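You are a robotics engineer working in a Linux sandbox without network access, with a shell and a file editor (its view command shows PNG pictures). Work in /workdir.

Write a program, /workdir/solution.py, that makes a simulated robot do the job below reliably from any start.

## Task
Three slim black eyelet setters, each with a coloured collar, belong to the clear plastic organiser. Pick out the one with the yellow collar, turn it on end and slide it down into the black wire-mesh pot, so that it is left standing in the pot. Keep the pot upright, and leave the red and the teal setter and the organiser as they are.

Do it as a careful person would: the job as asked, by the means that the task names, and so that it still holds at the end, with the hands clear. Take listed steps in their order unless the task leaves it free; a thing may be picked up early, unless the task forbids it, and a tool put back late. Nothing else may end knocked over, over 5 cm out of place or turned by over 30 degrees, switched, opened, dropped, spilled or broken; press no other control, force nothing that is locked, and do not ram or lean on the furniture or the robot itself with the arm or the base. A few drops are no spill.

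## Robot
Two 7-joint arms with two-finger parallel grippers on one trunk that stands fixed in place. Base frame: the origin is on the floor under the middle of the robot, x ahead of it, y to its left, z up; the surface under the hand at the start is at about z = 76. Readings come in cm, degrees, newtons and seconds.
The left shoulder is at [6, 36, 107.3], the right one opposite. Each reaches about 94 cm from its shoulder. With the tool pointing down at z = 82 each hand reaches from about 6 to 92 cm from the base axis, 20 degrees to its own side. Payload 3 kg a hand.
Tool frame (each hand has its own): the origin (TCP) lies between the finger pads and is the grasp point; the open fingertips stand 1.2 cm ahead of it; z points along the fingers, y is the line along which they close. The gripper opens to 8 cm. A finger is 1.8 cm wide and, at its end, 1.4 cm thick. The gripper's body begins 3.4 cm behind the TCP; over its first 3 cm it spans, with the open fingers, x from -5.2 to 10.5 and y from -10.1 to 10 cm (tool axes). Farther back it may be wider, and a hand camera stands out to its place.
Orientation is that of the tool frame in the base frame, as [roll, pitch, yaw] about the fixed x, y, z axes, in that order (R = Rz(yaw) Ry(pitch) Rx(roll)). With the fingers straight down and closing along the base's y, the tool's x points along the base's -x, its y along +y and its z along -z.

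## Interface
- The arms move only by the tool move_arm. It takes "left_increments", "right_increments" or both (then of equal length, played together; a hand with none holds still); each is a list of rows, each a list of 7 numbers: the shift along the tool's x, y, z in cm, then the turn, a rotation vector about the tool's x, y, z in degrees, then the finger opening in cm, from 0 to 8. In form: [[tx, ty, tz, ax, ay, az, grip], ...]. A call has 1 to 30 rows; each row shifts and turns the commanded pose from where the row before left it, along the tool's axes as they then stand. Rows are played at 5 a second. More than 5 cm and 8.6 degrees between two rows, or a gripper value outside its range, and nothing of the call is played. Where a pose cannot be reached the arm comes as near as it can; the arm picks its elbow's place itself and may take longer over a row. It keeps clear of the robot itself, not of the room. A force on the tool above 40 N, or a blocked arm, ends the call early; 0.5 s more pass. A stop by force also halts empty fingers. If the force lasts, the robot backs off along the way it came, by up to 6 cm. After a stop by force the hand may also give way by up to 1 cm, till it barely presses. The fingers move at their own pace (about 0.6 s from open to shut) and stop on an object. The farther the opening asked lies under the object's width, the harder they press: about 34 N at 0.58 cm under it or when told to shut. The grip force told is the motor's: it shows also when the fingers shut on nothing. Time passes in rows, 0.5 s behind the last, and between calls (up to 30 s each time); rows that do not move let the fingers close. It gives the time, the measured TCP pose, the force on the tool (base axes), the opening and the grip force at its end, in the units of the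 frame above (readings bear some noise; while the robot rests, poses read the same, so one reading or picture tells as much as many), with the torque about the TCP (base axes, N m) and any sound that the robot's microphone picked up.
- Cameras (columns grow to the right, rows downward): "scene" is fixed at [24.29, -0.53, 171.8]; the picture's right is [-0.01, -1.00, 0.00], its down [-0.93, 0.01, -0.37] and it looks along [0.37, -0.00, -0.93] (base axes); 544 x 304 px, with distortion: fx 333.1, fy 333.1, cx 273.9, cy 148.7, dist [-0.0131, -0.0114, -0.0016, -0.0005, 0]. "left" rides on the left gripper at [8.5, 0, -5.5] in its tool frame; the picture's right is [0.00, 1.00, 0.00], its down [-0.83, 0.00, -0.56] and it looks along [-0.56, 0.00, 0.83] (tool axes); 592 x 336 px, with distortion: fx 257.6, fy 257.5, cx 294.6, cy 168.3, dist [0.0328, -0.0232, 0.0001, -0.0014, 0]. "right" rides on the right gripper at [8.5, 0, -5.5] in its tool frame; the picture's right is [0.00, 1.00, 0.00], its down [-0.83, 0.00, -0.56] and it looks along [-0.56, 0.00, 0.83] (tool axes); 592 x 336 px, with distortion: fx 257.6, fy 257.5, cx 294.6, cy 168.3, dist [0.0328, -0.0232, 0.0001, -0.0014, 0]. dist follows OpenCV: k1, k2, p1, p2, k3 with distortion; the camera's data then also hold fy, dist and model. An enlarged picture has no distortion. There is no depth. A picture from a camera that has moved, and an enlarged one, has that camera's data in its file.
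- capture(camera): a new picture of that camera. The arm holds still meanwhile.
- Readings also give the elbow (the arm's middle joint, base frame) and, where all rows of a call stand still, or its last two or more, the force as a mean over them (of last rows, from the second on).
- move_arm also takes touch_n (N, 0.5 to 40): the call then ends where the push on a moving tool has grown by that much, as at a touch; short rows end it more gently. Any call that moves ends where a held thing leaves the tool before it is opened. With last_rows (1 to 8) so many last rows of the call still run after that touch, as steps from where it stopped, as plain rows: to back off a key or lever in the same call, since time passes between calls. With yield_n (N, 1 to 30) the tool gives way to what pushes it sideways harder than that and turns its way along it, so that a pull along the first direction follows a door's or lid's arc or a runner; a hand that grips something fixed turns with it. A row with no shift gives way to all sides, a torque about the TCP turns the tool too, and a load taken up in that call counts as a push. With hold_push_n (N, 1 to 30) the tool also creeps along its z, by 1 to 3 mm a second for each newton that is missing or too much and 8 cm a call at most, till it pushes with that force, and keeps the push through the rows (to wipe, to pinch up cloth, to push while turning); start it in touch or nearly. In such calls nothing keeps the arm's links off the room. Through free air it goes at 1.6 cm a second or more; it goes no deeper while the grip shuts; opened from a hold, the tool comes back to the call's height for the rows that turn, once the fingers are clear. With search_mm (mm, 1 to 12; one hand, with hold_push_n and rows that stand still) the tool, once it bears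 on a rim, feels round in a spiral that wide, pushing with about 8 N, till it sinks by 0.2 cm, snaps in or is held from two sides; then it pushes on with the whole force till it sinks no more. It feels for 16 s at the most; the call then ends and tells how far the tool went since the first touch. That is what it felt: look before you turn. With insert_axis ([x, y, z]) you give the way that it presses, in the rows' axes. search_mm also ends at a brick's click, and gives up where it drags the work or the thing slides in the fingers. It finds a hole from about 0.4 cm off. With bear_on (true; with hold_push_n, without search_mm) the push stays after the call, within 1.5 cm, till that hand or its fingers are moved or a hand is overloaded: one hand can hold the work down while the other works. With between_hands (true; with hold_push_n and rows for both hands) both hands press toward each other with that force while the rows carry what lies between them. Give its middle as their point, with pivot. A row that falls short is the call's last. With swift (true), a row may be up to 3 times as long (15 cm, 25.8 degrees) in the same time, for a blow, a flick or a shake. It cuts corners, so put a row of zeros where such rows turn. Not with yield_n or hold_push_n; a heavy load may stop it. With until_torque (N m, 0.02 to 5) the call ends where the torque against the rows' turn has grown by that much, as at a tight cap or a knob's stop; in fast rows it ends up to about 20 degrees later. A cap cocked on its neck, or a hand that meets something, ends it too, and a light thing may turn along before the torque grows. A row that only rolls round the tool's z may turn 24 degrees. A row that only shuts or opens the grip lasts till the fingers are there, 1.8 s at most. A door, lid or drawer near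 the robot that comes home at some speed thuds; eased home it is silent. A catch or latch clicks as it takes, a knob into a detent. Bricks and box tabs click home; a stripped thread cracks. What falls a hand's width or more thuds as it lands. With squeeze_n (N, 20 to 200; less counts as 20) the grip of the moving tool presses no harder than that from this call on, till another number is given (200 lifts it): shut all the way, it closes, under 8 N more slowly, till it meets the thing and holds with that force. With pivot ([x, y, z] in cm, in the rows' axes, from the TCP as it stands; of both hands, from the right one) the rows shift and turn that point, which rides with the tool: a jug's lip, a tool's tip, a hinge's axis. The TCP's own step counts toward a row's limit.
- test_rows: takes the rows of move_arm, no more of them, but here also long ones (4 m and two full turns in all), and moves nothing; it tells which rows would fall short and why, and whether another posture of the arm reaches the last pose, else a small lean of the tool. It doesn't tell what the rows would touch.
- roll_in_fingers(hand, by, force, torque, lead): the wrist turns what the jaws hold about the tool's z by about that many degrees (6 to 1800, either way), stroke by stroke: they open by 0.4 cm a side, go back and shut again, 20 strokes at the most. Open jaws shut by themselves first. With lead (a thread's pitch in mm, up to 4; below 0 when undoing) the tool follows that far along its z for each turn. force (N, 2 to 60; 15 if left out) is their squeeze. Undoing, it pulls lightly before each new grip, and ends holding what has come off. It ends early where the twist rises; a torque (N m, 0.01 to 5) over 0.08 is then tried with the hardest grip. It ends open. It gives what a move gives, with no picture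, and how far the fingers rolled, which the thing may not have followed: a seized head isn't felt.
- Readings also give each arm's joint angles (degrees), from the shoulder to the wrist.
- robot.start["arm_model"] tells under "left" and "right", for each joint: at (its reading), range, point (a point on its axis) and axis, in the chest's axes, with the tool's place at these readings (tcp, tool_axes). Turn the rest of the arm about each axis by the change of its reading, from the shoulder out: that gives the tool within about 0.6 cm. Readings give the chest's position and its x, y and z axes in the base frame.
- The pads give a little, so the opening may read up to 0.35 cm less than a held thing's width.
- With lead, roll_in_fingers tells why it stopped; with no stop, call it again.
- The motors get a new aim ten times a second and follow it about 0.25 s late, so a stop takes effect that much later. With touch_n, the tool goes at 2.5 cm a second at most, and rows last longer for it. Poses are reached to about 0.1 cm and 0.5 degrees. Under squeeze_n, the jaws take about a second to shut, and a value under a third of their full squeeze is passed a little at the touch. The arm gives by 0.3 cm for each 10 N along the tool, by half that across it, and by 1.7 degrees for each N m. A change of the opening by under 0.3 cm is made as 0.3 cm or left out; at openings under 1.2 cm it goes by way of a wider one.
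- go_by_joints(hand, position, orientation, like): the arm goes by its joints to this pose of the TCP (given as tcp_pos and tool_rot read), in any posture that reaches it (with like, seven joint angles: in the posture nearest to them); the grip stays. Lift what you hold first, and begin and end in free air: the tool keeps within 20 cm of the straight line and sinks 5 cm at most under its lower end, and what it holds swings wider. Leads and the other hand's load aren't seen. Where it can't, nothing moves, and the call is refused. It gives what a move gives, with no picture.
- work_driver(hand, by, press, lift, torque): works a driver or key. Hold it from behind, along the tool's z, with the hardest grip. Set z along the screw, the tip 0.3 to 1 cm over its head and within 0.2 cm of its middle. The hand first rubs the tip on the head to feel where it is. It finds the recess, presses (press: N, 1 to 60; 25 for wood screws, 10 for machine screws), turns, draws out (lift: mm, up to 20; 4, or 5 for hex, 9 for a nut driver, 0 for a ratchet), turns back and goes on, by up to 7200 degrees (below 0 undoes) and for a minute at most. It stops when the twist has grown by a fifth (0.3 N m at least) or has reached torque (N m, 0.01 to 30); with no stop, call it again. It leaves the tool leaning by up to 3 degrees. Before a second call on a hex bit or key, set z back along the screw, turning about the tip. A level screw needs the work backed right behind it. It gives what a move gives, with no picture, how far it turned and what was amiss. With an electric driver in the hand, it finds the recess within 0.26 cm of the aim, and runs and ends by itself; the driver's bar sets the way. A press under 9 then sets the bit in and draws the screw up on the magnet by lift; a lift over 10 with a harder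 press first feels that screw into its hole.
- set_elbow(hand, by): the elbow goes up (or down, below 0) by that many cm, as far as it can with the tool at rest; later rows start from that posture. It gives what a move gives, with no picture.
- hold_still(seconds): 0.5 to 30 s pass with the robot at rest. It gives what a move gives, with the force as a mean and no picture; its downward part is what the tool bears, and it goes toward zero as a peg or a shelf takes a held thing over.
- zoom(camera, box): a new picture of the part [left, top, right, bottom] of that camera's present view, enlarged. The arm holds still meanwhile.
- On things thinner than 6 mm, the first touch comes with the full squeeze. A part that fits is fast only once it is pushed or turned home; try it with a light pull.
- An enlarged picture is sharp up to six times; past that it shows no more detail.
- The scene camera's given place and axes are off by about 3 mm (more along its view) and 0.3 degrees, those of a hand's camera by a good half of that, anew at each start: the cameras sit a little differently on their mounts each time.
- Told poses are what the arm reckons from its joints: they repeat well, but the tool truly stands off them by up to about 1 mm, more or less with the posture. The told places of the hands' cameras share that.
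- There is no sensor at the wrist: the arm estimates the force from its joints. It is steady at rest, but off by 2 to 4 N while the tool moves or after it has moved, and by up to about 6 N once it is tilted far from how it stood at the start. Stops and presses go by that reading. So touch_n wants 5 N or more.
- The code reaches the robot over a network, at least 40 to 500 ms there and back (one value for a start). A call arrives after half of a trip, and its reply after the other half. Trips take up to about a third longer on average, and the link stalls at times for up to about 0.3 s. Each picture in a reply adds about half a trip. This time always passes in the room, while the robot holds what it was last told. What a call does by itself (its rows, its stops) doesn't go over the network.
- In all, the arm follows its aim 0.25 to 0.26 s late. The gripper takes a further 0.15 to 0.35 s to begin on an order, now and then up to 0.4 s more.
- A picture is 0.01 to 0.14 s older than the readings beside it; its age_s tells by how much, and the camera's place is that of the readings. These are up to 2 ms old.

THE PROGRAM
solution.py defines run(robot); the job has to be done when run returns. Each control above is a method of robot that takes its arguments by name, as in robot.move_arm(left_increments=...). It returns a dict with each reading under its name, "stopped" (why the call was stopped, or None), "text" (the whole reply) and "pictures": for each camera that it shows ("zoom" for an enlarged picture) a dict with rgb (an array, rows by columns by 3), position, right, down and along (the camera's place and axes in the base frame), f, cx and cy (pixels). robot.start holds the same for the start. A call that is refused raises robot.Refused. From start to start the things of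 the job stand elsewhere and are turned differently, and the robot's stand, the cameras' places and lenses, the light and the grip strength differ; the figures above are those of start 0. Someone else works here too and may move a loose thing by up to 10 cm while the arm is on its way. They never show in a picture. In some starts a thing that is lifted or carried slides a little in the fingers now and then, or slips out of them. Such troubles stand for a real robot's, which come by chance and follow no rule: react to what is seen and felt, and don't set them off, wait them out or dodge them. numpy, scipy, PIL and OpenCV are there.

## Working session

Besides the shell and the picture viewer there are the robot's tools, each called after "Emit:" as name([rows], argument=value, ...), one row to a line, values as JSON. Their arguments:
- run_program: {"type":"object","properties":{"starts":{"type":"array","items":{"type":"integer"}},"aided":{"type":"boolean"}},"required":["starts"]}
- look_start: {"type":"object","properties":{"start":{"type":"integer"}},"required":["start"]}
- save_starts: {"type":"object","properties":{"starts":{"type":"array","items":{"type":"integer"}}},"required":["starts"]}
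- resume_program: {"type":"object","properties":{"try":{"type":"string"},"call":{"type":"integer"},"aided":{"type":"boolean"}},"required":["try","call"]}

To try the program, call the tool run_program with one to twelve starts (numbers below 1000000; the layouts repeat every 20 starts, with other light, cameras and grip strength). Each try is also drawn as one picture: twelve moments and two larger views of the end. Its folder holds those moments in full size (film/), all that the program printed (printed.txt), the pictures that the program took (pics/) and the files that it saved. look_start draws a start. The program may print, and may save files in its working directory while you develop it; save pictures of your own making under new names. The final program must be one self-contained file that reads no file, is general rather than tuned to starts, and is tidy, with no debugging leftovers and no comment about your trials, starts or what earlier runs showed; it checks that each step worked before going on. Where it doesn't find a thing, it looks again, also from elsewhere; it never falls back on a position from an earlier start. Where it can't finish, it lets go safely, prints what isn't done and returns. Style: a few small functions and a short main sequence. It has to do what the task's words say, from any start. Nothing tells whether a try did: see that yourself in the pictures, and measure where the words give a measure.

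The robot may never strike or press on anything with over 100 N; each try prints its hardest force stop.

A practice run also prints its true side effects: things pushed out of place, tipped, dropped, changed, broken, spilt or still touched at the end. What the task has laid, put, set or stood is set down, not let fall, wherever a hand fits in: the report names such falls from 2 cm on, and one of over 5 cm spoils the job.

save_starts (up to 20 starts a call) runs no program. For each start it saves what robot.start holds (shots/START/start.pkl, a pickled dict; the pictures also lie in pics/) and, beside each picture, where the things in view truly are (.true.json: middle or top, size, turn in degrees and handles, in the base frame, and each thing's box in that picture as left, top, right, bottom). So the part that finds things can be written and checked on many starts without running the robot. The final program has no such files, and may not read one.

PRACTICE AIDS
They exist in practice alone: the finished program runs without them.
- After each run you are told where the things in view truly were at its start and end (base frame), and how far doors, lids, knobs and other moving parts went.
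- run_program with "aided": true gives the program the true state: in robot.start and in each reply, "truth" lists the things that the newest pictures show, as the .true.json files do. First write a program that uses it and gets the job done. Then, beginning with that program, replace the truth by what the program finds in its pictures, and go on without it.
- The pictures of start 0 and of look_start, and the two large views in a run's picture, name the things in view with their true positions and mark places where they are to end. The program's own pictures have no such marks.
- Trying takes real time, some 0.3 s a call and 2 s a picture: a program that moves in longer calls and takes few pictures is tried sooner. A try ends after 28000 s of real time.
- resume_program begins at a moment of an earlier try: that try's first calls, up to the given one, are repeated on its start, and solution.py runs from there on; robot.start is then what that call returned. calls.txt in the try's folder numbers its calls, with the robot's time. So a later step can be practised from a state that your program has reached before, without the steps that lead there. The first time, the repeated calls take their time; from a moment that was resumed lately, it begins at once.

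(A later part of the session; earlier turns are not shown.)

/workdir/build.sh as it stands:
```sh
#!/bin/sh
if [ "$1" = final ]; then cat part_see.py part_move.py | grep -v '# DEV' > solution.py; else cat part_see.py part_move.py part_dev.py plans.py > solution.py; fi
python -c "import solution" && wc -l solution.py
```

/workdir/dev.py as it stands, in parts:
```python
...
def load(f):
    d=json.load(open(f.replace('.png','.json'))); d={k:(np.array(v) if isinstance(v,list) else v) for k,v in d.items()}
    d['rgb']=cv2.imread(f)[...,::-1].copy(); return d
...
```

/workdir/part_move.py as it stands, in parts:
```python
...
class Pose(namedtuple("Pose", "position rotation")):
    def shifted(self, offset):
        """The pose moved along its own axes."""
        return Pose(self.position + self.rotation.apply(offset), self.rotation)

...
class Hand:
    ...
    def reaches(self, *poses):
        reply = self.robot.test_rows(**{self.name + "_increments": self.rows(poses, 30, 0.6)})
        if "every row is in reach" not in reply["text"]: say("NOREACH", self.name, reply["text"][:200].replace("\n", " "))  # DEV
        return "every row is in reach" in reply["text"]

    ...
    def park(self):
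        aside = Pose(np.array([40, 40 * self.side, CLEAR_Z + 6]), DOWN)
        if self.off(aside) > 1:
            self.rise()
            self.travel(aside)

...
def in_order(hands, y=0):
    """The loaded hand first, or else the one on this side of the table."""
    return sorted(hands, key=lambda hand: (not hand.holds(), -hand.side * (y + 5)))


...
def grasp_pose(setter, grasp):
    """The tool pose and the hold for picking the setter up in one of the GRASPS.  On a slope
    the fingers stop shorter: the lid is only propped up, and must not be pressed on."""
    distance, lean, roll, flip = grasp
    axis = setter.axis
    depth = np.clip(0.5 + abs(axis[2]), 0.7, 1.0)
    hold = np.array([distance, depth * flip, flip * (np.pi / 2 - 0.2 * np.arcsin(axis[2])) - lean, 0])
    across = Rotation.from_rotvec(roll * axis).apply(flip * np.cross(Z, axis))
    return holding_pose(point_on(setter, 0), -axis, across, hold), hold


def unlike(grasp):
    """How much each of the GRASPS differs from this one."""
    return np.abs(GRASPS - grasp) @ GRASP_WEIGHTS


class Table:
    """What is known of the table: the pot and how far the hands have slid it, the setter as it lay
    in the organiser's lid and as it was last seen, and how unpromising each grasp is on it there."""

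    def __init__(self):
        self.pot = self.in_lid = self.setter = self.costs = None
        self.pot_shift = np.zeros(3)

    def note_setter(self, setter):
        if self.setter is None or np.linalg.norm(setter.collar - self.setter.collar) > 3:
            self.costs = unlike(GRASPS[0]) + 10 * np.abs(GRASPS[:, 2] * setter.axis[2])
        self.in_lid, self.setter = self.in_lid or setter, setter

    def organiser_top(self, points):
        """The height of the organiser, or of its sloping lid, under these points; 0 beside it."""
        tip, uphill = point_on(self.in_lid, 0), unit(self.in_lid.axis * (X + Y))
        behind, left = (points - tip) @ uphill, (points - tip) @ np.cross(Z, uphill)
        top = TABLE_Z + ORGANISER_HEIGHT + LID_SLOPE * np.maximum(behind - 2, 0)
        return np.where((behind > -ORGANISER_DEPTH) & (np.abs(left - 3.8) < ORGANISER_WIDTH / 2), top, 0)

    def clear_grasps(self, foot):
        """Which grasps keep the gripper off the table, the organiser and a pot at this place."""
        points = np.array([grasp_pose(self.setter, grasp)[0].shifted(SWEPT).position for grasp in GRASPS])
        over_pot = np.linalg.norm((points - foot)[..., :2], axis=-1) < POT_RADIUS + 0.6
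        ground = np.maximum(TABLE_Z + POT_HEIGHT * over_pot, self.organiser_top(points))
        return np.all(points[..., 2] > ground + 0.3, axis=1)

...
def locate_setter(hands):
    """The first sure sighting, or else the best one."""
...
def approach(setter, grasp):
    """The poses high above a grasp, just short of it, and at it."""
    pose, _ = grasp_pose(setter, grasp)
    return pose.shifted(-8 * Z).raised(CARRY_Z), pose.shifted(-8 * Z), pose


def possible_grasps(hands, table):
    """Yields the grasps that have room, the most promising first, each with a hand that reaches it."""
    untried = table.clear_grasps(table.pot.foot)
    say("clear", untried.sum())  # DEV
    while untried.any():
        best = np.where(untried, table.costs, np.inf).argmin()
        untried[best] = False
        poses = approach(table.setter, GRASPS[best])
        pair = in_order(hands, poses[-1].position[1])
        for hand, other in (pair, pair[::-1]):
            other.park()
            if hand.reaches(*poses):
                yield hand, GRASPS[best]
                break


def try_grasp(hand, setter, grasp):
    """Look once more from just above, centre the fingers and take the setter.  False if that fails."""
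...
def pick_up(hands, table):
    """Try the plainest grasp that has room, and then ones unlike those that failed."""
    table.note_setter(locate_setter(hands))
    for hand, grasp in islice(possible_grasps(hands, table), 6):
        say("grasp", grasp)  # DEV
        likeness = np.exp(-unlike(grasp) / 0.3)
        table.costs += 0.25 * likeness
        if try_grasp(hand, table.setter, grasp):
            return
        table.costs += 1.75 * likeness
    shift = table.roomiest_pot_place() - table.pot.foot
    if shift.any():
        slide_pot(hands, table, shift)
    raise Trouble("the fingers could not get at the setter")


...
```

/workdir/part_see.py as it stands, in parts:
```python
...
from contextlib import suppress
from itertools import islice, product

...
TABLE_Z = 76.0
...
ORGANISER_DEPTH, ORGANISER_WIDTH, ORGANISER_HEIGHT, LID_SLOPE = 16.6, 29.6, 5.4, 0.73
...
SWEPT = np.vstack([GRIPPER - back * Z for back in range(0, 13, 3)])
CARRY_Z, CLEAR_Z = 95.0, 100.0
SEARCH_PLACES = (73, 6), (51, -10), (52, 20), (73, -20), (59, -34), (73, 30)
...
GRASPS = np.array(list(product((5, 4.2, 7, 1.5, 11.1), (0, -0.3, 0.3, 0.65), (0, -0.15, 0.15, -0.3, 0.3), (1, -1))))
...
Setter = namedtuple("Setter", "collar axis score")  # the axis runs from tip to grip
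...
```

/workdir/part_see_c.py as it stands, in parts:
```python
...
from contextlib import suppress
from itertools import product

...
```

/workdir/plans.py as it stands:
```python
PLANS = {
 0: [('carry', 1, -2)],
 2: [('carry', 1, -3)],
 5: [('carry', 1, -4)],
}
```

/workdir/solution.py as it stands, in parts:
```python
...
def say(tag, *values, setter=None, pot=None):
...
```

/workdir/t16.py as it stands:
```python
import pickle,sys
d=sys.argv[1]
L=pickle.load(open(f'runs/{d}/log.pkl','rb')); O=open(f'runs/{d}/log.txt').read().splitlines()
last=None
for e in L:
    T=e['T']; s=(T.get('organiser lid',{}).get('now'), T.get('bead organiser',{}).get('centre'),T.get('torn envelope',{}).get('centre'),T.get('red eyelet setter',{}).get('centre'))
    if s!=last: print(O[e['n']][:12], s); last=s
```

```bash
cd /workdir && cp part_see.py part_see_d.py && cp part_move.py part_move_d.py && python - <<'E'
s=open('part_move.py').read()
def rep(a,b):
    global s
    assert s.count(a)==1,a
    s=s.replace(a,b)
rep('''    """The tool pose and the hold for picking the setter up in one of the GRASPS.  On a slope
    the fingers stop shorter: the lid is only propped up, and must not be pressed on."""
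    distance, lean, roll, flip = grasp
    axis = setter.axis
    depth = np.clip(0.5 + abs(axis[2]), 0.7, 1.0)
''','''    """The tool pose and the hold for one of the GRASPS that stops so far short of the setter's axis."""
    distance, lean, roll, flip, depth = grasp
    axis = setter.axis
''')
rep("np.abs(GRASPS - grasp) @","np.abs(GRASPS - grasp[:4]) @")
rep('''in the organiser's lid and as it was last seen, and how unpromising each grasp is on it there."""

    def __init__(self):
        self.pot = self.in_lid = self.setter = self.costs = None
''','''in the organiser's lid and as it was last seen, and the grasps on it there with their drawbacks."""

    def __init__(self):
        self.pot = self.in_lid = self.setter = self.grasps = self.costs = self.misses = None
''')
rep('''            self.costs = unlike(GRASPS[0]) + 10 * np.abs(GRASPS[:, 2] * setter.axis[2])
        self.in_lid, self.setter = self.in_lid or setter, setter
''','''            self.misses = np.zeros(len(GRASPS))
        self.in_lid, self.setter = self.in_lid or setter, setter
        depths = np.array([self.safe_depth(grasp) for grasp in GRASPS])
        self.grasps = np.column_stack([GRASPS, np.clip(depths, 0.7, 1.2)])
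        self.costs = unlike(GRASPS[0]) + 8 * np.maximum(depths - 1.05, 0) + self.misses
''')
rep('''    def clear_grasps(self, foot):
        """Which grasps keep the gripper off the table, the organiser and a pot at this place."""
        points = np.array([grasp_pose(self.setter, grasp)[0].shifted(SWEPT).position for grasp in GRASPS])
''','''    def safe_depth(self, grasp):
        """How far short a grasp must stop to keep off the lid, which is only propped up."""
        tips = grasp_pose(self.setter, (*grasp, 0))[0].shifted(FINGERTIPS).position
        top = self.organiser_top(tips)
        return np.max((top > TABLE_Z + ORGANISER_HEIGHT) * (0.8 * (top - tips[:, 2]) + 0.5))

    def clear_grasps(self, foot):
        """Which grasps keep the gripper off the table, the organiser and a pot at this place."""
        points = np.array([grasp_pose(self.setter, grasp)[0].shifted(SWEPT).position for grasp in self.grasps])
''')
rep('''def possible_grasps(hands, table):
    """Yields the grasps that have room, the most promising first, each with a hand that reaches it."""
    untried = table.clear_grasps(table.pot.foot)
    say("clear", untried.sum())  # DEV
    while untried.any():
        best = np.where(untried, table.costs, np.inf).argmin()
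        untried[best] = False
        poses = approach(table.setter, GRASPS[best])
        pair = in_order(hands, poses[-1].position[1])
        for hand, other in (pair, pair[::-1]):
            other.park()
            if hand.reaches(*poses):
                yield hand, GRASPS[best]
                break
''','''def best_grasp(hands, table):
    """The most promising grasp that has room and a hand that reaches it, or two Nones."""
    order = np.argsort(table.costs)
    say("clear", table.clear_grasps(table.pot.foot).sum())  # DEV
    for grasp in table.grasps[order][table.clear_grasps(table.pot.foot)[order]]:
        poses = approach(table.setter, grasp)
        pair = in_order(hands, poses[-1].position[1])
        for hand, other in (pair, pair[::-1]):
            other.park()
            if hand.reaches(*poses):
                return hand, grasp
    return None, None
''')
rep('''    """Try the plainest grasp that has room, and then ones unlike those that failed."""
    table.note_setter(locate_setter(hands))
    for hand, grasp in islice(possible_grasps(hands, table), 6):
        say("grasp", grasp)  # DEV
        likeness = np.exp(-unlike(grasp) / 0.3)
        table.costs += 0.25 * likeness
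        if try_grasp(hand, table.setter, grasp):
            return
        table.costs += 1.75 * likeness
''','''    """Try the plainest grasp that has room; after a miss, look again and try one unlike it."""
    for _ in range(4):
        table.note_setter(locate_setter(hands))
        hand, grasp = best_grasp(hands, table)
        if hand is None:
            break
        say("grasp", grasp)  # DEV
        likeness = np.exp(-unlike(grasp) / 0.3)
        table.misses += 0.1 * likeness
        if try_grasp(hand, table.setter, grasp):
            return
        table.misses += 1.9 * likeness
''')
open('part_move.py','w').write(s)
s=open('part_see.py').read()
rep("from itertools import islice, product","from itertools import product")
rep("CARRY_Z, CLEAR_Z =","FINGERTIPS = np.array(list(product((-0.9, 0.9), (-2.6, 2.6), [1.2])))\nCARRY_Z, CLEAR_Z =")
open('part_see.py','w').write(s)
E
./build.sh && cat > t20.py <<'E'
import pickle,numpy as np,time
import solution as S
from scipy.spatial.transform import Rotation
R=pickle.load(open('inlid.pkl','rb'))
np.set_printoptions(precision=2,suppress=True,linewidth=200)
def show(t,k=4):
    o=np.argsort(t.costs); c=t.clear_grasps(np.array([45,-10,76.]))[o]
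    return ' '.join(f'{g} {x:.2f}' for g,x in zip(t.grasps[o][c][:k],t.costs[o][c]))
for d,c,a,T,lid in R:
    t=S.Table(); s=S.Setter(c,a,1); t0=time.time(); t.note_setter(s); print(d[5:],show(t,3), '%.2f'%(time.time()-t0))
d,c,a,T,lid=R[6]
n=np.array([-0.588,0,0.809])
for skew in (0,0.1,0.2,0.4,0.8):
    t=S.Table(); t.note_setter(S.Setter(c,a,1))
    ax=Rotation.from_rotvec(skew*n).apply([0.809,0,0.588]); t.note_setter(S.Setter(np.array([80.3,6.2,82.75-0.12]),ax,1)); print('skew',skew,show(t))
t=S.Table(); t.note_setter(S.Setter(c,a,1)); t.note_setter(S.Setter(np.array([79,9,81.7]),np.array([0,-1.,0]),1)); print('gutter',show(t,8))
E
python t20.py
```

```text
800 solution.py
022_start27 [5.   0.   0.   1.   1.02] 0.00 [4.2  0.   0.   1.   0.97] 0.12 [ 5.    0.    0.   -1.    1.02] 0.80 0.13
022_start35 [4.2  0.   0.   1.   1.03] 0.12 [5.   0.   0.   1.   1.09] 0.30 [ 4.2   0.    0.   -1.    1.03] 0.92 0.11
022_start50 [5.   0.   0.   1.   1.05] 0.02 [4.2  0.   0.   1.   0.97] 0.12 [ 5.    0.    0.   -1.    1.05] 0.82 0.11
022_start51 [5.   0.   0.   1.   1.06] 0.05 [4.2  0.   0.   1.   0.99] 0.12 [ 5.    0.    0.   -1.    1.06] 0.85 0.11
022_start61 [5. 0. 0. 1. 1.] 0.00 [4.2  0.   0.   1.   0.94] 0.12 [4.2  0.3  0.   1.   1.07] 0.72 0.12
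022_start74 [5.   0.   0.   1.   1.05] 0.01 [4.2  0.   0.   1.   0.98] 0.12 [ 5.    0.    0.   -1.    1.05] 0.81 0.12
023_start0 [5.   0.   0.   1.   1.01] 0.00 [4.2  0.   0.   1.   0.95] 0.12 [ 5.    0.    0.   -1.    1.01] 0.80 0.15
023_start16 [4.2  0.   0.   1.   1.02] 0.12 [5.   0.   0.   1.   1.07] 0.15 [ 4.2   0.    0.   -1.    1.02] 0.92 0.14
023_start2 [5.   0.   0.   1.   1.03] 0.00 [4.2  0.   0.   1.   0.98] 0.12 [ 5.    0.    0.   -1.    1.03] 0.80 0.14
023_start21 [5.   0.   0.   1.   0.95] 0.00 [4.2 0.  0.  1.  0.9] 0.12 [4.2  0.3  0.   1.   1.04] 0.57 0.14
023_start3 [5.   0.   0.   1.   0.81] 0.00 [4.2  0.   0.   1.   0.76] 0.12 [7.   0.   0.   1.   0.92] 0.30 0.15
023_start31 [5.   0.   0.   1.   0.85] 0.00 [4.2 0.  0.  1.  0.8] 0.12 [7.   0.   0.   1.   0.97] 0.30 0.13
023_start32 [4.2  0.   0.   1.   1.02] 0.12 [5.   0.   0.   1.   1.08] 0.20 [ 4.2   0.    0.   -1.    1.02] 0.92 0.14
023_start5 [5.   0.   0.   1.   1.05] 0.00 [4.2  0.   0.   1.   0.99] 0.12 [ 5.    0.    0.   -1.    1.05] 0.80 0.15
skew 0 [5.  0.  0.  1.  1.2] 1.70 [4.2 0.  0.  1.  1.2] 1.81 [7.  0.  0.  1.  1.2] 2.03 [ 5.   0.   0.  -1.   1.2] 2.50
skew 0.1 [5.  0.  0.  1.  1.2] 2.69 [4.2 0.  0.  1.  1.2] 2.79 [7.  0.  0.  1.  1.2] 3.04 [ 5.   0.   0.  -1.   1.2] 3.49
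skew 0.2 [ 5.    0.   -0.15  1.    1.2 ] 2.11 [ 4.2   0.   -0.15  1.    1.2 ] 2.20 [ 7.    0.   -0.15  1.    1.2 ] 2.48 [ 5.    0.   -0.15 -1.    1.2 ] 2.91
skew 0.4 [ 5.   0.  -0.3  1.   1.2] 2.69 [ 4.2  0.  -0.3  1.   1.2] 2.77 [ 7.   0.  -0.3  1.   1.2] 3.10 [ 5.   0.  -0.3 -1.   1.2] 3.49
skew 0.8 [ 5.   0.  -0.3  1.   1.2] 5.31 [ 4.2  0.  -0.3  1.   1.2] 5.36 [ 1.5  0.  -0.3  1.   1.2] 5.54 [ 7.   0.  -0.3  1.   1.2] 5.77
gutter [5.  0.  0.3 1.  1.2] 7.11 [7.  0.  0.3 1.  1.2] 7.21 [4.2 0.  0.3 1.  1.2] 7.31 [11.1  0.   0.3  1.   1.2] 7.41 [ 5.   0.   0.3 -1.   1.2] 7.91 [1.5 0.  0.3 1.  1.2] 7.99 [ 7.   0.   0.3 -1.   1.2] 8.01 [ 4.2  0.   0.3 -1.   1.2] 8.11
```

```bash
cd /workdir && sed -i 's/depths - 1.05/depths - 1.15/' part_move.py && cat > plans.py <<'E'
PLANS = {
 0: [('carry', 1, -2)],
 2: [('carry', 1, -3)],
 5: [('carry', 1, -4)],
 1: [('try_grasp', 4, -2)] * 4,
 3: [('try_grasp', 4, -3)] * 4,
 4: [('try_grasp', 4, -4)] * 3,
}
E
./build.sh
```

```text
803 solution.py
```

Emit:
run_program(starts=[0,2,5,1,3,4], aided=true)

```text
start 0: the program ran to its end; ended at 174 s after 98 calls; force stops 0; side effects: none; picture: runs/024_start0/film.png
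truly, at the start (base frame, cm): yellow eyelet setter middle [81.5, 6.2, 84.0], turned -90.0 degrees; tool pot middle [51.1, -4.7, 80.9], turned -84.0 degrees; setting mat middle [68.0, -23.5, 76.1], turned -89.0 degrees; eyelet pot lid middle [64.9, -1.1, 78.8], turned -90.0 degrees; torn envelope middle [64.7, 21.0, 78.2], turned -90.0 degrees; green button middle [64.9, 23.2, 77.4], turned -70.0 degrees; gem jar lid middle [62.9, 15.3, 78.2], turned -90.0 degrees; maroon button middle [66.0, 23.1, 77.4], turned -70.0 degrees; purple gem jar middle [64.2, 15.3, 78.2], turned -90.0 degrees; eyelet pot middle [64.7, -1.1, 77.5], turned -90.0 degrees; brad box middle [65.0, 21.2, 76.7], turned -90.0 degrees; topaz gem jar middle [66.2, 15.3, 78.2], turned -90.0 degrees; amber gem jar middle [68.2, 15.3, 78.2], turned -90.0 degrees; eyelet dish middle [70.0, -43.0, 77.2], turned -90.0 degrees; red eyelet setter middle [82.4, 20.8, 84.2], turned -90.0 degrees; pewter flower snap box middle [70.5, -1.2, 77.3], turned -90.0 degrees
truly, at the end (base frame, cm): yellow eyelet setter middle [52.8, -4.5, 81.0], turned -59.0 degrees; tool pot middle [51.1, -4.7, 80.9], turned -84.0 degrees; black eyelet middle [68.4, -43.4, 77.0], turned -90.0 degrees; torn envelope middle [64.6, 21.0, 78.2], turned -91.0 degrees; eyelet dish middle [70.0, -43.0, 77.2], turned -90.0 degrees; nickel eyelet middle [70.3, -41.8, 77.0], turned -90.0 degrees; maroon button middle [65.9, 23.2, 77.4], turned -71.0 degrees; brass eyelet middle [70.7, -44.5, 77.0], turned -90.0 degrees; press lever middle [75.1, 59.0, 90.2], turned to -48.0 degrees (shut -48.0, open 1.0); copper eyelet middle [71.7, -42.8, 77.0], turned -90.0 degrees; yellow setter grip middle [53.9, -4.4, 85.3], slid to -0.0 (shut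 0.0, open 4.0); setting mat middle [68.0, -23.5, 76.1], turned -89.0 degrees; purple gem jar middle [64.1, 15.3, 78.2], turned -91.0 degrees
truly, parts that move: press lever turns from -48 (shut) to 1 (open) degrees: -48 at the start, -48 to -48 on the way, -48 at the end; yellow setter grip slides from 0 (shut) to 40 (open) mm: -0 at the start, -0 to -0 on the way, -0 at the end; organiser lid turns from 0 (shut) to 144 (open) degrees: 144.1 at the start, 144.1 to 145.7 on the way, 145.7 at the end; teal setter grip slides from 0 (shut) to 40 (open) mm: -0 at the start, -0 to -0 on the way, -0 at the end; red setter grip slides from 0 (shut) to 40 (open) mm: -0 at the start, -0 to -0 on the way, -0 at the end
Looking afresh: forced drop
Done.

start 2: the program ran to its end; ended at 151 s after 96 calls; force stops 0; side effects: none; picture: runs/024_start2/film.png
truly, at the start (base frame, cm): yellow eyelet setter middle [81.5, 6.2, 84.0], turned -90.0 degrees; tool pot middle [42.5, -3.0, 80.9], turned 17.0 degrees; torn envelope middle [64.7, 21.0, 78.2], turned -90.0 degrees; maroon button middle [66.0, 23.1, 77.4], turned -70.0 degrees; red eyelet setter middle [82.4, 20.8, 84.2], turned -90.0 degrees; brad box middle [65.0, 21.2, 76.7], turned -90.0 degrees; red setter grip middle [86.0, 20.9, 86.8], slid to -0.0 (shut 0.0, open 4.0); gem jar lid middle [62.9, 15.3, 78.2], turned -90.0 degrees; purple gem jar middle [64.2, 15.3, 78.2], turned -90.0 degrees; topaz gem jar middle [66.2, 15.3, 78.2], turned -90.0 degrees; teal setter grip middle [80.5, 16.5, 83.3], slid to -0.0 (shut 0.0, open 4.0); seed bead bag middle [73.4, 21.2, 78.8], turned -90.0 degrees; teal eyelet setter middle [84.3, 17.3, 85.8], turned 99.0 degrees; amber gem jar middle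 [68.2, 15.3, 78.2], turned -90.0 degrees; mauve gem jar middle [70.2, 15.3, 78.2], turned -90.0 degrees; leaf charm packet middle [72.5, 21.1, 76.8], turned -90.0 degrees
truly, at the end (base frame, cm): yellow eyelet setter middle [44.5, -3.0, 81.0], turned 169.0 degrees; tool pot middle [42.5, -3.0, 80.9], turned 17.0 degrees; black eyelet middle [68.4, -43.4, 77.0], turned -90.0 degrees; torn envelope middle [64.6, 21.0, 78.2], turned -91.0 degrees; eyelet dish middle [70.0, -43.0, 77.2], turned -90.0 degrees; yellow setter grip middle [45.4, -3.0, 85.4], slid to -0.0 (shut 0.0, open 4.0); brad box middle [64.8, 21.2, 76.7], turned -91.0 degrees; gem jar lid middle [62.8, 15.4, 78.2], turned -91.0 degrees; setting mat middle [68.0, -23.5, 76.1], turned -89.0 degrees; purple gem jar middle [64.1, 15.3, 78.2], turned -91.0 degrees
truly, parts that move: red setter grip slides from 0 (shut) to 40 (open) mm: -0 at the start, -0 to -0 on the way, -0 at the end; teal setter grip slides from 0 (shut) to 40 (open) mm: -0 at the start, -0 to -0 on the way, -0 at the end; press lever turns from -48 (shut) to 1 (open) degrees: -48 at the start, -48 to -48 on the way, -48 at the end; yellow setter grip slides from 0 (shut) to 40 (open) mm: -0 at the start, -0 to -0 on the way, -0 at the end; organiser lid turns from 0 (shut) to 144 (open) degrees: 144.1 at the start, 144.1 to 146.1 on the way, 146.1 at the end
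Looking afresh: forced drop
Done.

start 5: the program ran to its end; ended at 187 s after 95 calls; force stops 0; side effects: none; picture: runs/024_start5/film.png
truly, at the start (base frame, cm): yellow eyelet setter middle [81.5, 11.2, 84.0], turned -90.0 degrees; tool pot middle [52.8, -1.1, 80.9], turned 13.0 degrees; setting mat middle [68.0, -18.5, 76.1], turned -89.0 degrees; gem jar lid middle [62.9, 20.3, 78.2], turned -90.0 degrees; purple gem jar middle [64.2, 20.3, 78.2], turned -90.0 degrees; torn envelope middle [64.7, 26.0, 78.2], turned -90.0 degrees; topaz gem jar middle [66.2, 20.3, 78.2], turned -90.0 degrees; amber gem jar middle [68.2, 20.3, 78.2], turned -90.0 degrees; green button middle [64.9, 28.2, 77.4], turned -70.0 degrees; maroon button middle [66.0, 28.1, 77.4], turned -70.0 degrees; brad box middle [65.0, 26.2, 76.7], turned -90.0 degrees; mauve gem jar middle [70.2, 20.3, 78.2], turned -90.0 degrees; teal setter grip middle [80.5, 21.5, 83.3], slid to -0.0 (shut 0.0, open 4.0); rose gem jar middle [72.2, 20.3, 78.2], turned -90.0 degrees; red eyelet setter middle [82.4, 25.8, 84.2], turned -90.0 degrees; bead organiser middle [70.1, 15.0, 78.7], turned -90.0 degrees
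truly, at the end (base frame, cm): yellow eyelet setter middle [54.7, -1.3, 81.0], turned -126.0 degrees; tool pot middle [52.8, -1.1, 80.9], turned 13.0 degrees; torn envelope middle [64.7, 25.9, 78.2], turned -90.0 degrees; maroon button middle [66.0, 28.1, 77.4], turned -70.0 degrees; black eyelet middle [68.4, -38.4, 77.0], turned -90.0 degrees; brad box middle [64.9, 26.2, 76.7], turned -90.0 degrees; gem jar lid middle [62.9, 20.3, 78.2], turned -90.0 degrees; eyelet dish middle [70.0, -38.0, 77.2], turned -90.0 degrees; purple gem jar middle [64.2, 20.3, 78.2], turned -90.0 degrees; nickel eyelet middle [70.3, -36.8, 77.0], turned -90.0 degrees; brass eyelet middle [70.7, -39.5, 77.0], turned -90.0 degrees; copper eyelet middle [71.7, -37.8, 77.0], turned -90.0 degrees; topaz gem jar middle [66.2, 20.3, 78.2], turned -90.0 degrees; bead scale tare button middle [61.4, -66.5, 77.9], slid to -0.0 (shut 0.0, open 0.2); letter charm middle [63.3, 16.6, 76.3], turned -90.0 degrees; amber gem jar middle [68.2, 20.3, 78.2], turned -90.0 degrees
truly, parts that move: teal setter grip slides from 0 (shut) to 40 (open) mm: -0 at the start, -0 to -0 on the way, -0 at the end; yellow setter grip slides from 0 (shut) to 40 (open) mm: -0 at the start, -0 to -0 on the way, -0 at the end; organiser lid turns from 0 (shut) to 144 (open) degrees: 144.1 at the start, 144.1 to 144.2 on the way, 144.1 at the end; red setter grip slides from 0 (shut) to 40 (open) mm: -0 at the start, -0 to -0 on the way, -0 at the end; bead scale tare button slides from 0 (shut) to 2 (open) mm: -0 at the start, -0 to -0 on the way, -0 at the end
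Looking afresh: forced drop
Done.

start 1: the program ran to its end; ended at 363 s after 195 calls; force stops 0; side effects: none; picture: runs/024_start1/film.png
truly, at the start (base frame, cm): yellow eyelet setter middle [86.5, 1.2, 84.0], turned -90.0 degrees; tool pot middle [54.0, -27.4, 80.9], turned -34.0 degrees; setting mat middle [73.0, -28.5, 76.1], turned -88.0 degrees; eyelet pot lid middle [69.9, -6.1, 78.8], turned -90.0 degrees; eyelet dish middle [75.0, -48.0, 77.2], turned -90.0 degrees; gem jar lid middle [67.9, 10.3, 78.2], turned -90.0 degrees; torn envelope middle [69.7, 16.0, 78.2], turned -90.0 degrees; eyelet pot middle [69.7, -6.1, 77.5], turned -90.0 degrees; purple gem jar middle [69.2, 10.3, 78.2], turned -90.0 degrees; topaz gem jar middle [71.2, 10.3, 78.2], turned -90.0 degrees; maroon button middle [71.0, 18.2, 77.4], turned -70.0 degrees; brad box middle [69.9, 16.2, 76.7], turned -90.0 degrees; pewter flower snap box middle [75.5, -6.2, 77.3], turned -90.0 degrees; letter charm middle [68.3, 6.6, 76.3], turned -90.0 degrees; amber gem jar middle [73.2, 10.3, 78.2], turned -90.0 degrees; ribbon slide middle [70.7, 4.8, 76.3], turned -90.0 degrees
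truly, at the end (base frame, cm): yellow eyelet setter middle [56.0, -27.6, 81.0], turned 177.0 degrees; tool pot middle [54.0, -27.4, 80.9], turned -34.0 degrees; yellow setter grip middle [56.9, -27.7, 85.4], slid to -0.0 (shut 0.0, open 4.0)
truly, parts that move: yellow setter grip slides from 0 (shut) to 40 (open) mm: -0 at the start, -0 to -0 on the way, -0 at the end; organiser lid turns from 0 (shut) to 144 (open) degrees: 144.1 at the start, 144.1 to 145.8 on the way, 145.8 at the end; teal setter grip slides from 0 (shut) to 40 (open) mm: -0 at the start, -0 to -0 on the way, -0 at the end; red setter grip slides from 0 (shut) to 40 (open) mm: -0 at the start, -0 to -0 on the way, -0 at the end
Looking afresh: forced drop
Looking afresh: forced drop
Looking afresh: forced drop
Looking afresh: forced drop
Done.

start 3: the program ran to its end; ended at 369 s after 227 calls; force stops 0; side effects: none; picture: runs/024_start3/film.png
truly, at the start (base frame, cm): yellow eyelet setter middle [81.5, 6.2, 84.0], turned -90.0 degrees; tool pot middle [46.5, -18.4, 80.9], turned 77.0 degrees; gem jar lid middle [62.9, 15.3, 78.2], turned -90.0 degrees; purple gem jar middle [64.2, 15.3, 78.2], turned -90.0 degrees; torn envelope middle [64.7, 21.0, 78.2], turned -90.0 degrees; topaz gem jar middle [66.2, 15.3, 78.2], turned -90.0 degrees; green button middle [64.9, 23.2, 77.4], turned -70.0 degrees; amber gem jar middle [68.2, 15.3, 78.2], turned -90.0 degrees; maroon button middle [66.0, 23.2, 77.4], turned -70.0 degrees; brad box middle [64.9, 21.2, 76.7], turned -90.0 degrees; letter charm middle [63.3, 11.6, 76.3], turned -90.0 degrees; mauve gem jar middle [70.2, 15.3, 78.2], turned -90.0 degrees; ribbon slide middle [65.7, 9.8, 76.3], turned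 -90.0 degrees; bead organiser middle [70.1, 10.0, 78.7], turned -90.0 degrees; rose gem jar middle [72.2, 15.3, 78.2], turned -90.0 degrees; teal setter grip middle [80.5, 16.5, 83.3], slid to -0.0 (shut 0.0, open 4.0)
truly, at the end (base frame, cm): yellow eyelet setter middle [48.3, -18.3, 81.0], turned 179.0 degrees; tool pot middle [46.5, -18.4, 80.9], turned 77.0 degrees; yellow setter grip middle [49.3, -18.2, 85.4], slid to -0.0 (shut 0.0, open 4.0); torn envelope middle [64.6, 21.0, 78.2], turned -91.0 degrees; eyelet dish middle [70.0, -43.0, 77.2], turned -90.0 degrees; gem jar lid middle [62.7, 15.4, 78.2], turned -91.0 degrees; setting mat middle [68.0, -23.5, 76.1], turned -88.0 degrees; purple gem jar middle [64.1, 15.4, 78.2], turned -91.0 degrees
truly, parts that move: teal setter grip slides from 0 (shut) to 40 (open) mm: -0 at the start, -0 to -0 on the way, -0 at the end; press lever turns from -48 (shut) to 1 (open) degrees: -48 at the start, -48 to -48 on the way, -48 at the end; yellow setter grip slides from 0 (shut) to 40 (open) mm: -0 at the start, -0 to 0.2 on the way, -0 at the end; organiser lid turns from 0 (shut) to 144 (open) degrees: 144.1 at the start, 144.1 to 145.8 on the way, 145.8 at the end; red setter grip slides from 0 (shut) to 40 (open) mm: -0 at the start, -0 to -0 on the way, -0 at the end
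Looking afresh: forced drop
Looking afresh: forced drop
Looking afresh: forced drop
Looking afresh: forced drop
Looking afresh: the setter slipped out of the fingers
Done.

start 4: the program ran to its end; ended at 320 s after 162 calls; force stops 0; side effects: none; picture: runs/024_start4/film.png
truly, at the start (base frame, cm): yellow eyelet setter middle [76.5, 1.2, 84.0], turned -90.0 degrees; tool pot middle [42.3, -23.0, 80.9], turned 80.0 degrees; gem jar lid middle [57.9, 10.3, 78.2], turned -90.0 degrees; purple gem jar middle [59.2, 10.3, 78.2], turned -90.0 degrees; topaz gem jar middle [61.2, 10.3, 78.2], turned -90.0 degrees; torn envelope middle [59.7, 16.0, 78.2], turned -90.0 degrees; amber gem jar middle [63.2, 10.3, 78.2], turned -90.0 degrees; mauve gem jar middle [65.2, 10.3, 78.2], turned -90.0 degrees; letter charm middle [58.3, 6.6, 76.3], turned -90.0 degrees; bead organiser middle [65.1, 5.0, 78.7], turned -90.0 degrees; green button middle [59.9, 18.2, 77.4], turned -70.0 degrees; teal setter grip middle [75.5, 11.5, 83.3], slid to -0.0 (shut 0.0, open 4.0); maroon button middle [61.0, 18.2, 77.4], turned -70.0 degrees; brad box middle [59.9, 16.2, 76.7], turned -90.0 degrees; ribbon slide middle [60.7, 4.8, 76.3], turned -90.0 degrees; rose gem jar middle [67.2, 10.3, 78.2], turned -90.0 degrees
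truly, at the end (base frame, cm): yellow eyelet setter middle [44.1, -23.0, 81.0], turned 178.0 degrees; tool pot middle [42.3, -23.0, 80.9], turned 80.0 degrees; yellow setter grip middle [45.1, -23.0, 85.4], slid to -0.0 (shut 0.0, open 4.0); press lever middle [70.1, 54.0, 90.2], turned to -48.0 degrees (shut -48.0, open 1.0); eyelet dish middle [65.0, -48.0, 77.2], turned -90.0 degrees; setting mat middle [63.0, -28.5, 76.1], turned -88.0 degrees; torn envelope middle [59.6, 16.0, 78.2], turned -90.0 degrees; brad box middle [59.9, 16.2, 76.7], turned -90.0 degrees; embossing press middle [67.7, 54.0, 79.2], turned -90.0 degrees; gem jar lid middle [57.8, 10.4, 78.2], turned -90.0 degrees
truly, parts that move: teal setter grip slides from 0 (shut) to 40 (open) mm: -0 at the start, -0 to -0 on the way, -0 at the end; press lever turns from -48 (shut) to 1 (open) degrees: -48 at the start, -48 to -48 on the way, -48 at the end; yellow setter grip slides from 0 (shut) to 40 (open) mm: -0 at the start, -0 to 0.2 on the way, -0 at the end; organiser lid turns from 0 (shut) to 144 (open) degrees: 144.1 at the start, 144.1 to 145.3 on the way, 145.3 at the end; red setter grip slides from 0 (shut) to 40 (open) mm: -0 at the start, -0 to -0 on the way, -0 at the end
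Looking afresh: forced drop
Looking afresh: forced drop
Looking afresh: forced drop
Done.
```

```bash
cd /workdir && for s in 0 2 5 1 3 4; do d=024_start$s; echo "== $d"; grep -E "FORCED|grasp|fingers \[|force on the tool|held thing" runs/$d/log.txt | grep -v " r " | sed -E 's/tool\[.*STOP.*/STOP/; s/tool\[.*//; s/, /,/g' | head -16; python t16.py $d | awk '{print $1,$4}' | tr '\n' ' '; echo; done; python t15.py 24
```

```text
== 024_start0
      grasp [5.0,0.0,0.0,1.0,1.02]
 50.4 l fingers [81.3,6.0,84.9] w 0.9 yell[81.5,6.1,84.0] -90.0/57 
 55.1 l FORCED [79.3,6.0,90.0] w 0.0 yell[79.0,6.0,81.9] 0.0/90 
      grasp [1.5,0.0,0.3,1.0,1.2]
109.9 l fingers [78.6,8.7,83.1] w 1.26 yell[79.1,5.9,82.0] 0.0/89 
129.9 l fingers [46.0,23.2,93.6] w 3.96 yell[46.0,20.5,95.0] -52.0/39 
0.0 (None, 9.2 (None, 26.0 (144.1, 62.8 (144.4, 120.6 (145.7, 
== 024_start2
      grasp [5.0,0.0,0.0,1.0,1.01]
 47.2 l fingers [81.1,6.1,84.9] w 0.87 yell[81.5,6.1,84.0] -91.0/57 
 51.7 l FORCED [75.8,7.7,90.5] w 0.0 yell[79.0,6.1,81.8] 180.0/90 
      grasp [1.5,0.0,0.3,1.0,1.2]
 95.6 l fingers [78.5,9.1,83.1] w 1.2 yell[78.8,6.1,81.8] 180.0/90 
113.3 l fingers [46.0,25.0,93.7] w 4.0 yell[45.9,21.9,95.0] 172.0/42 
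0.0 (None, 13.7 (None, 26.5 (144.1, 56.8 (144.7, 104.8 (146.1, 
== 024_start5
      grasp [5.0,0.0,0.0,1.0,1.09]
 56.5 l fingers [81.3,11.1,84.9] w 0.93 yell[81.5,11.1,84.0] -90.0/57 
 62.1 l FORCED [72.6,13.7,91.1] w 0.0 yell[77.3,12.2,82.1] 179.0/88 
      grasp [5.0,0.0,0.15,1.0,0.82]
117.4 l move [77.0,11.8,83.1] err 0.23 0.3 w 2.43 yell[77.2,12.2,82.1] 179.0/88 STOP
119.7 l fingers [77.0,11.9,83.0] w 0.9 yell[77.1,12.2,82.1] 179.0/89 
141.0 l fingers [46.0,24.3,95.9] w 4.0 yell[46.0,23.9,94.9] -139.0/46 
0.0 (None, 31.1 (144.1, 68.0 (144.2, 130.5 (144.1, 
== 024_start1
      plan [('try_grasp',4,-2),('try_grasp',4,-2),('try_grasp',4,-2),('try_grasp',4,-2)]
      grasp [5.0,0.0,0.0,1.0,1.08]
 54.4 l fingers [86.2,1.2,85.0] w 0.91 yell[86.5,1.2,84.0] -90.0/57 
 58.1 l FORCED [86.2,1.2,89.9] w 0.0 yell[86.5,1.1,84.0] -90.0/57 
      grasp [5.0,0.0,0.0,1.0,1.04]
112.5 l fingers [86.1,1.1,84.8] w 0.91 yell[86.5,1.0,84.0] -90.0/57 
116.3 l FORCED [86.2,1.0,89.9] w 0.0 yell[86.4,1.0,84.0] -90.0/57 
      grasp [5.0,0.0,0.0,1.0,1.16]
174.7 l fingers [86.2,1.0,84.8] w 0.91 yell[86.4,1.0,84.0] -89.0/57 
178.5 l FORCED [86.3,1.0,90.0] w 0.0 yell[86.4,0.9,83.9] -89.0/58 
      grasp [5.0,0.0,0.0,1.0,1.07]
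238.6 l fingers [86.0,1.0,84.9] w 0.88 yell[86.4,1.0,83.9] -89.0/58 
242.3 l FORCED [86.2,0.9,89.8] w 0.0 yell[86.3,1.0,83.9] -89.0/58 
      grasp [4.2,0.0,0.0,1.0,1.01]
300.5 l fingers [85.5,1.1,84.3] w 1.05 yell[86.3,1.0,83.9] -90.0/58 
323.0 l fingers [49.9,6.0,95.4] w 4.06 yell[49.8,5.0,95.2] 179.0/44 
0.0 (None, 11.1 (None, 29.6 (144.1, 33.4 (144.1, 66.1 (144.3, 125.3 (144.7, 187.6 (145.3, 204.4 (145.3, 250.6 (145.7, 312.1 (145.8, 
== 024_start3
      plan [('try_grasp',4,-3),('try_grasp',4,-3),('try_grasp',4,-3),('try_grasp',4,-3)]
      grasp [5.0,0.0,0.0,1.0,0.98]
 48.4 l fingers [81.4,6.1,84.9] w 0.91 yell[81.6,6.1,84.0] -90.0/57 
 51.7 l FORCED [81.4,6.1,89.9] w 0.0 yell[81.5,6.1,84.0] -90.0/57 
      grasp [5.0,0.0,0.0,1.0,0.92]
105.2 l fingers [81.4,6.2,84.8] w 0.91 yell[81.5,6.2,84.0] -89.0/57 
108.7 l FORCED [81.3,6.2,89.8] w 0.0 yell[81.4,6.3,83.9] -89.0/57 
      grasp [5.0,0.0,0.0,1.0,0.93]
157.7 l fingers [81.4,6.4,84.8] w 0.91 yell[81.4,6.4,83.9] -89.0/57 
161.1 l FORCED [81.4,6.3,89.8] w 0.0 yell[81.3,6.4,83.9] -90.0/58 
      grasp [5.0,0.0,0.0,1.0,0.89]
210.4 l fingers [81.3,6.4,84.8] w 0.91 yell[81.3,6.4,83.9] -90.0/58 
213.6 l FORCED [81.2,6.4,89.8] w 0.0 yell[81.3,6.4,83.9] -90.0/58 
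      grasp [4.2,0.0,0.0,1.0,0.76]
262.7 l fingers [80.6,6.3,84.4] w 1.03 yell[81.3,6.3,83.9] -89.0/58 
264.1 l move [80.6,6.4,89.3] err 0.12 0.1 w 0.0 yell[81.4,6.1,83.9] -91.0/58 STOP
0.0 (None, 26.6 (144.1, 29.2 (144.1, 59.5 (144.4, 82.2 (144.5, 96.2 (144.6, 115.8 (144.9, 168.8 (145.2, 173.9 (145.2, 221.0 (145.4, 226.2 (145.4, 271.2 (145.7, 324.4 (145.8, 
== 024_start4
      plan [('try_grasp',4,-4),('try_grasp',4,-4),('try_grasp',4,-4)]
      grasp [5.0,0.0,0.0,1.0,1.02]
 58.4 l fingers [76.2,1.2,84.8] w 0.89 yell[76.5,1.2,84.0] -89.0/57 
 62.9 l FORCED [76.1,1.2,89.9] w 0.0 yell[76.4,1.2,84.0] -89.0/57 
      grasp [5.0,0.0,0.0,1.0,0.96]
122.5 l fingers [76.1,1.4,84.8] w 0.92 yell[76.4,1.4,84.0] -89.0/57 
127.0 l FORCED [76.1,1.4,89.8] w 0.0 yell[76.3,1.4,84.0] -89.0/58 
      grasp [5.0,0.0,0.0,1.0,1.05]
187.7 l fingers [76.0,1.4,84.8] w 0.89 yell[76.3,1.4,84.0] -89.0/58 
192.1 l FORCED [76.0,1.3,89.9] w 0.0 yell[76.3,1.4,83.9] -89.0/58 
      grasp [5.0,0.0,0.0,1.0,0.98]
253.3 l fingers [76.1,1.4,84.8] w 0.92 yell[76.3,1.4,83.9] -89.0/58 
276.5 l fingers [42.0,5.5,96.1] w 4.03 yell[42.0,5.1,95.2] 179.0/44 
0.0 (None, 23.9 (None, 32.7 (144.1, 70.8 (144.3, 134.8 (144.9, 200.1 (145.2, 202.8 (145.2, 264.5 (145.3, 
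024_start3   [5.0,0.0,0.0,1.0,0.98] close +0.19 insp +0.55 ax +0.12 y +0.00 tcp_above 0.81 False org +0.0
024_start4   [5.0,0.0,0.0,1.0,1.02] close +0.03 insp +0.36 ax +0.00 y +0.10 tcp_above 0.83 False org +0.0
024_start0   [5.0,0.0,0.0,1.0,1.02] close +0.08 insp +0.41 ax +0.09 y -0.20 tcp_above 0.86 False org +0.0
024_start5   [5.0,0.0,0.0,1.0,1.09] close +0.17 insp +0.78 ax +0.09 y +0.00 tcp_above 0.86 False org +0.0
024_start2   [5.0,0.0,0.0,1.0,1.01] close +0.06 insp +0.58 ax -0.02 y -0.10 tcp_above 0.97 False org +0.0
024_start1   [5.0,0.0,0.0,1.0,1.08] close +0.17 insp +0.31 ax -0.08 y +0.00 tcp_above 1.00 False org +0.0
[ 0.12  0.5   0.03 -0.03  0.89] [0.06 0.16 0.07 0.09 0.07]
```

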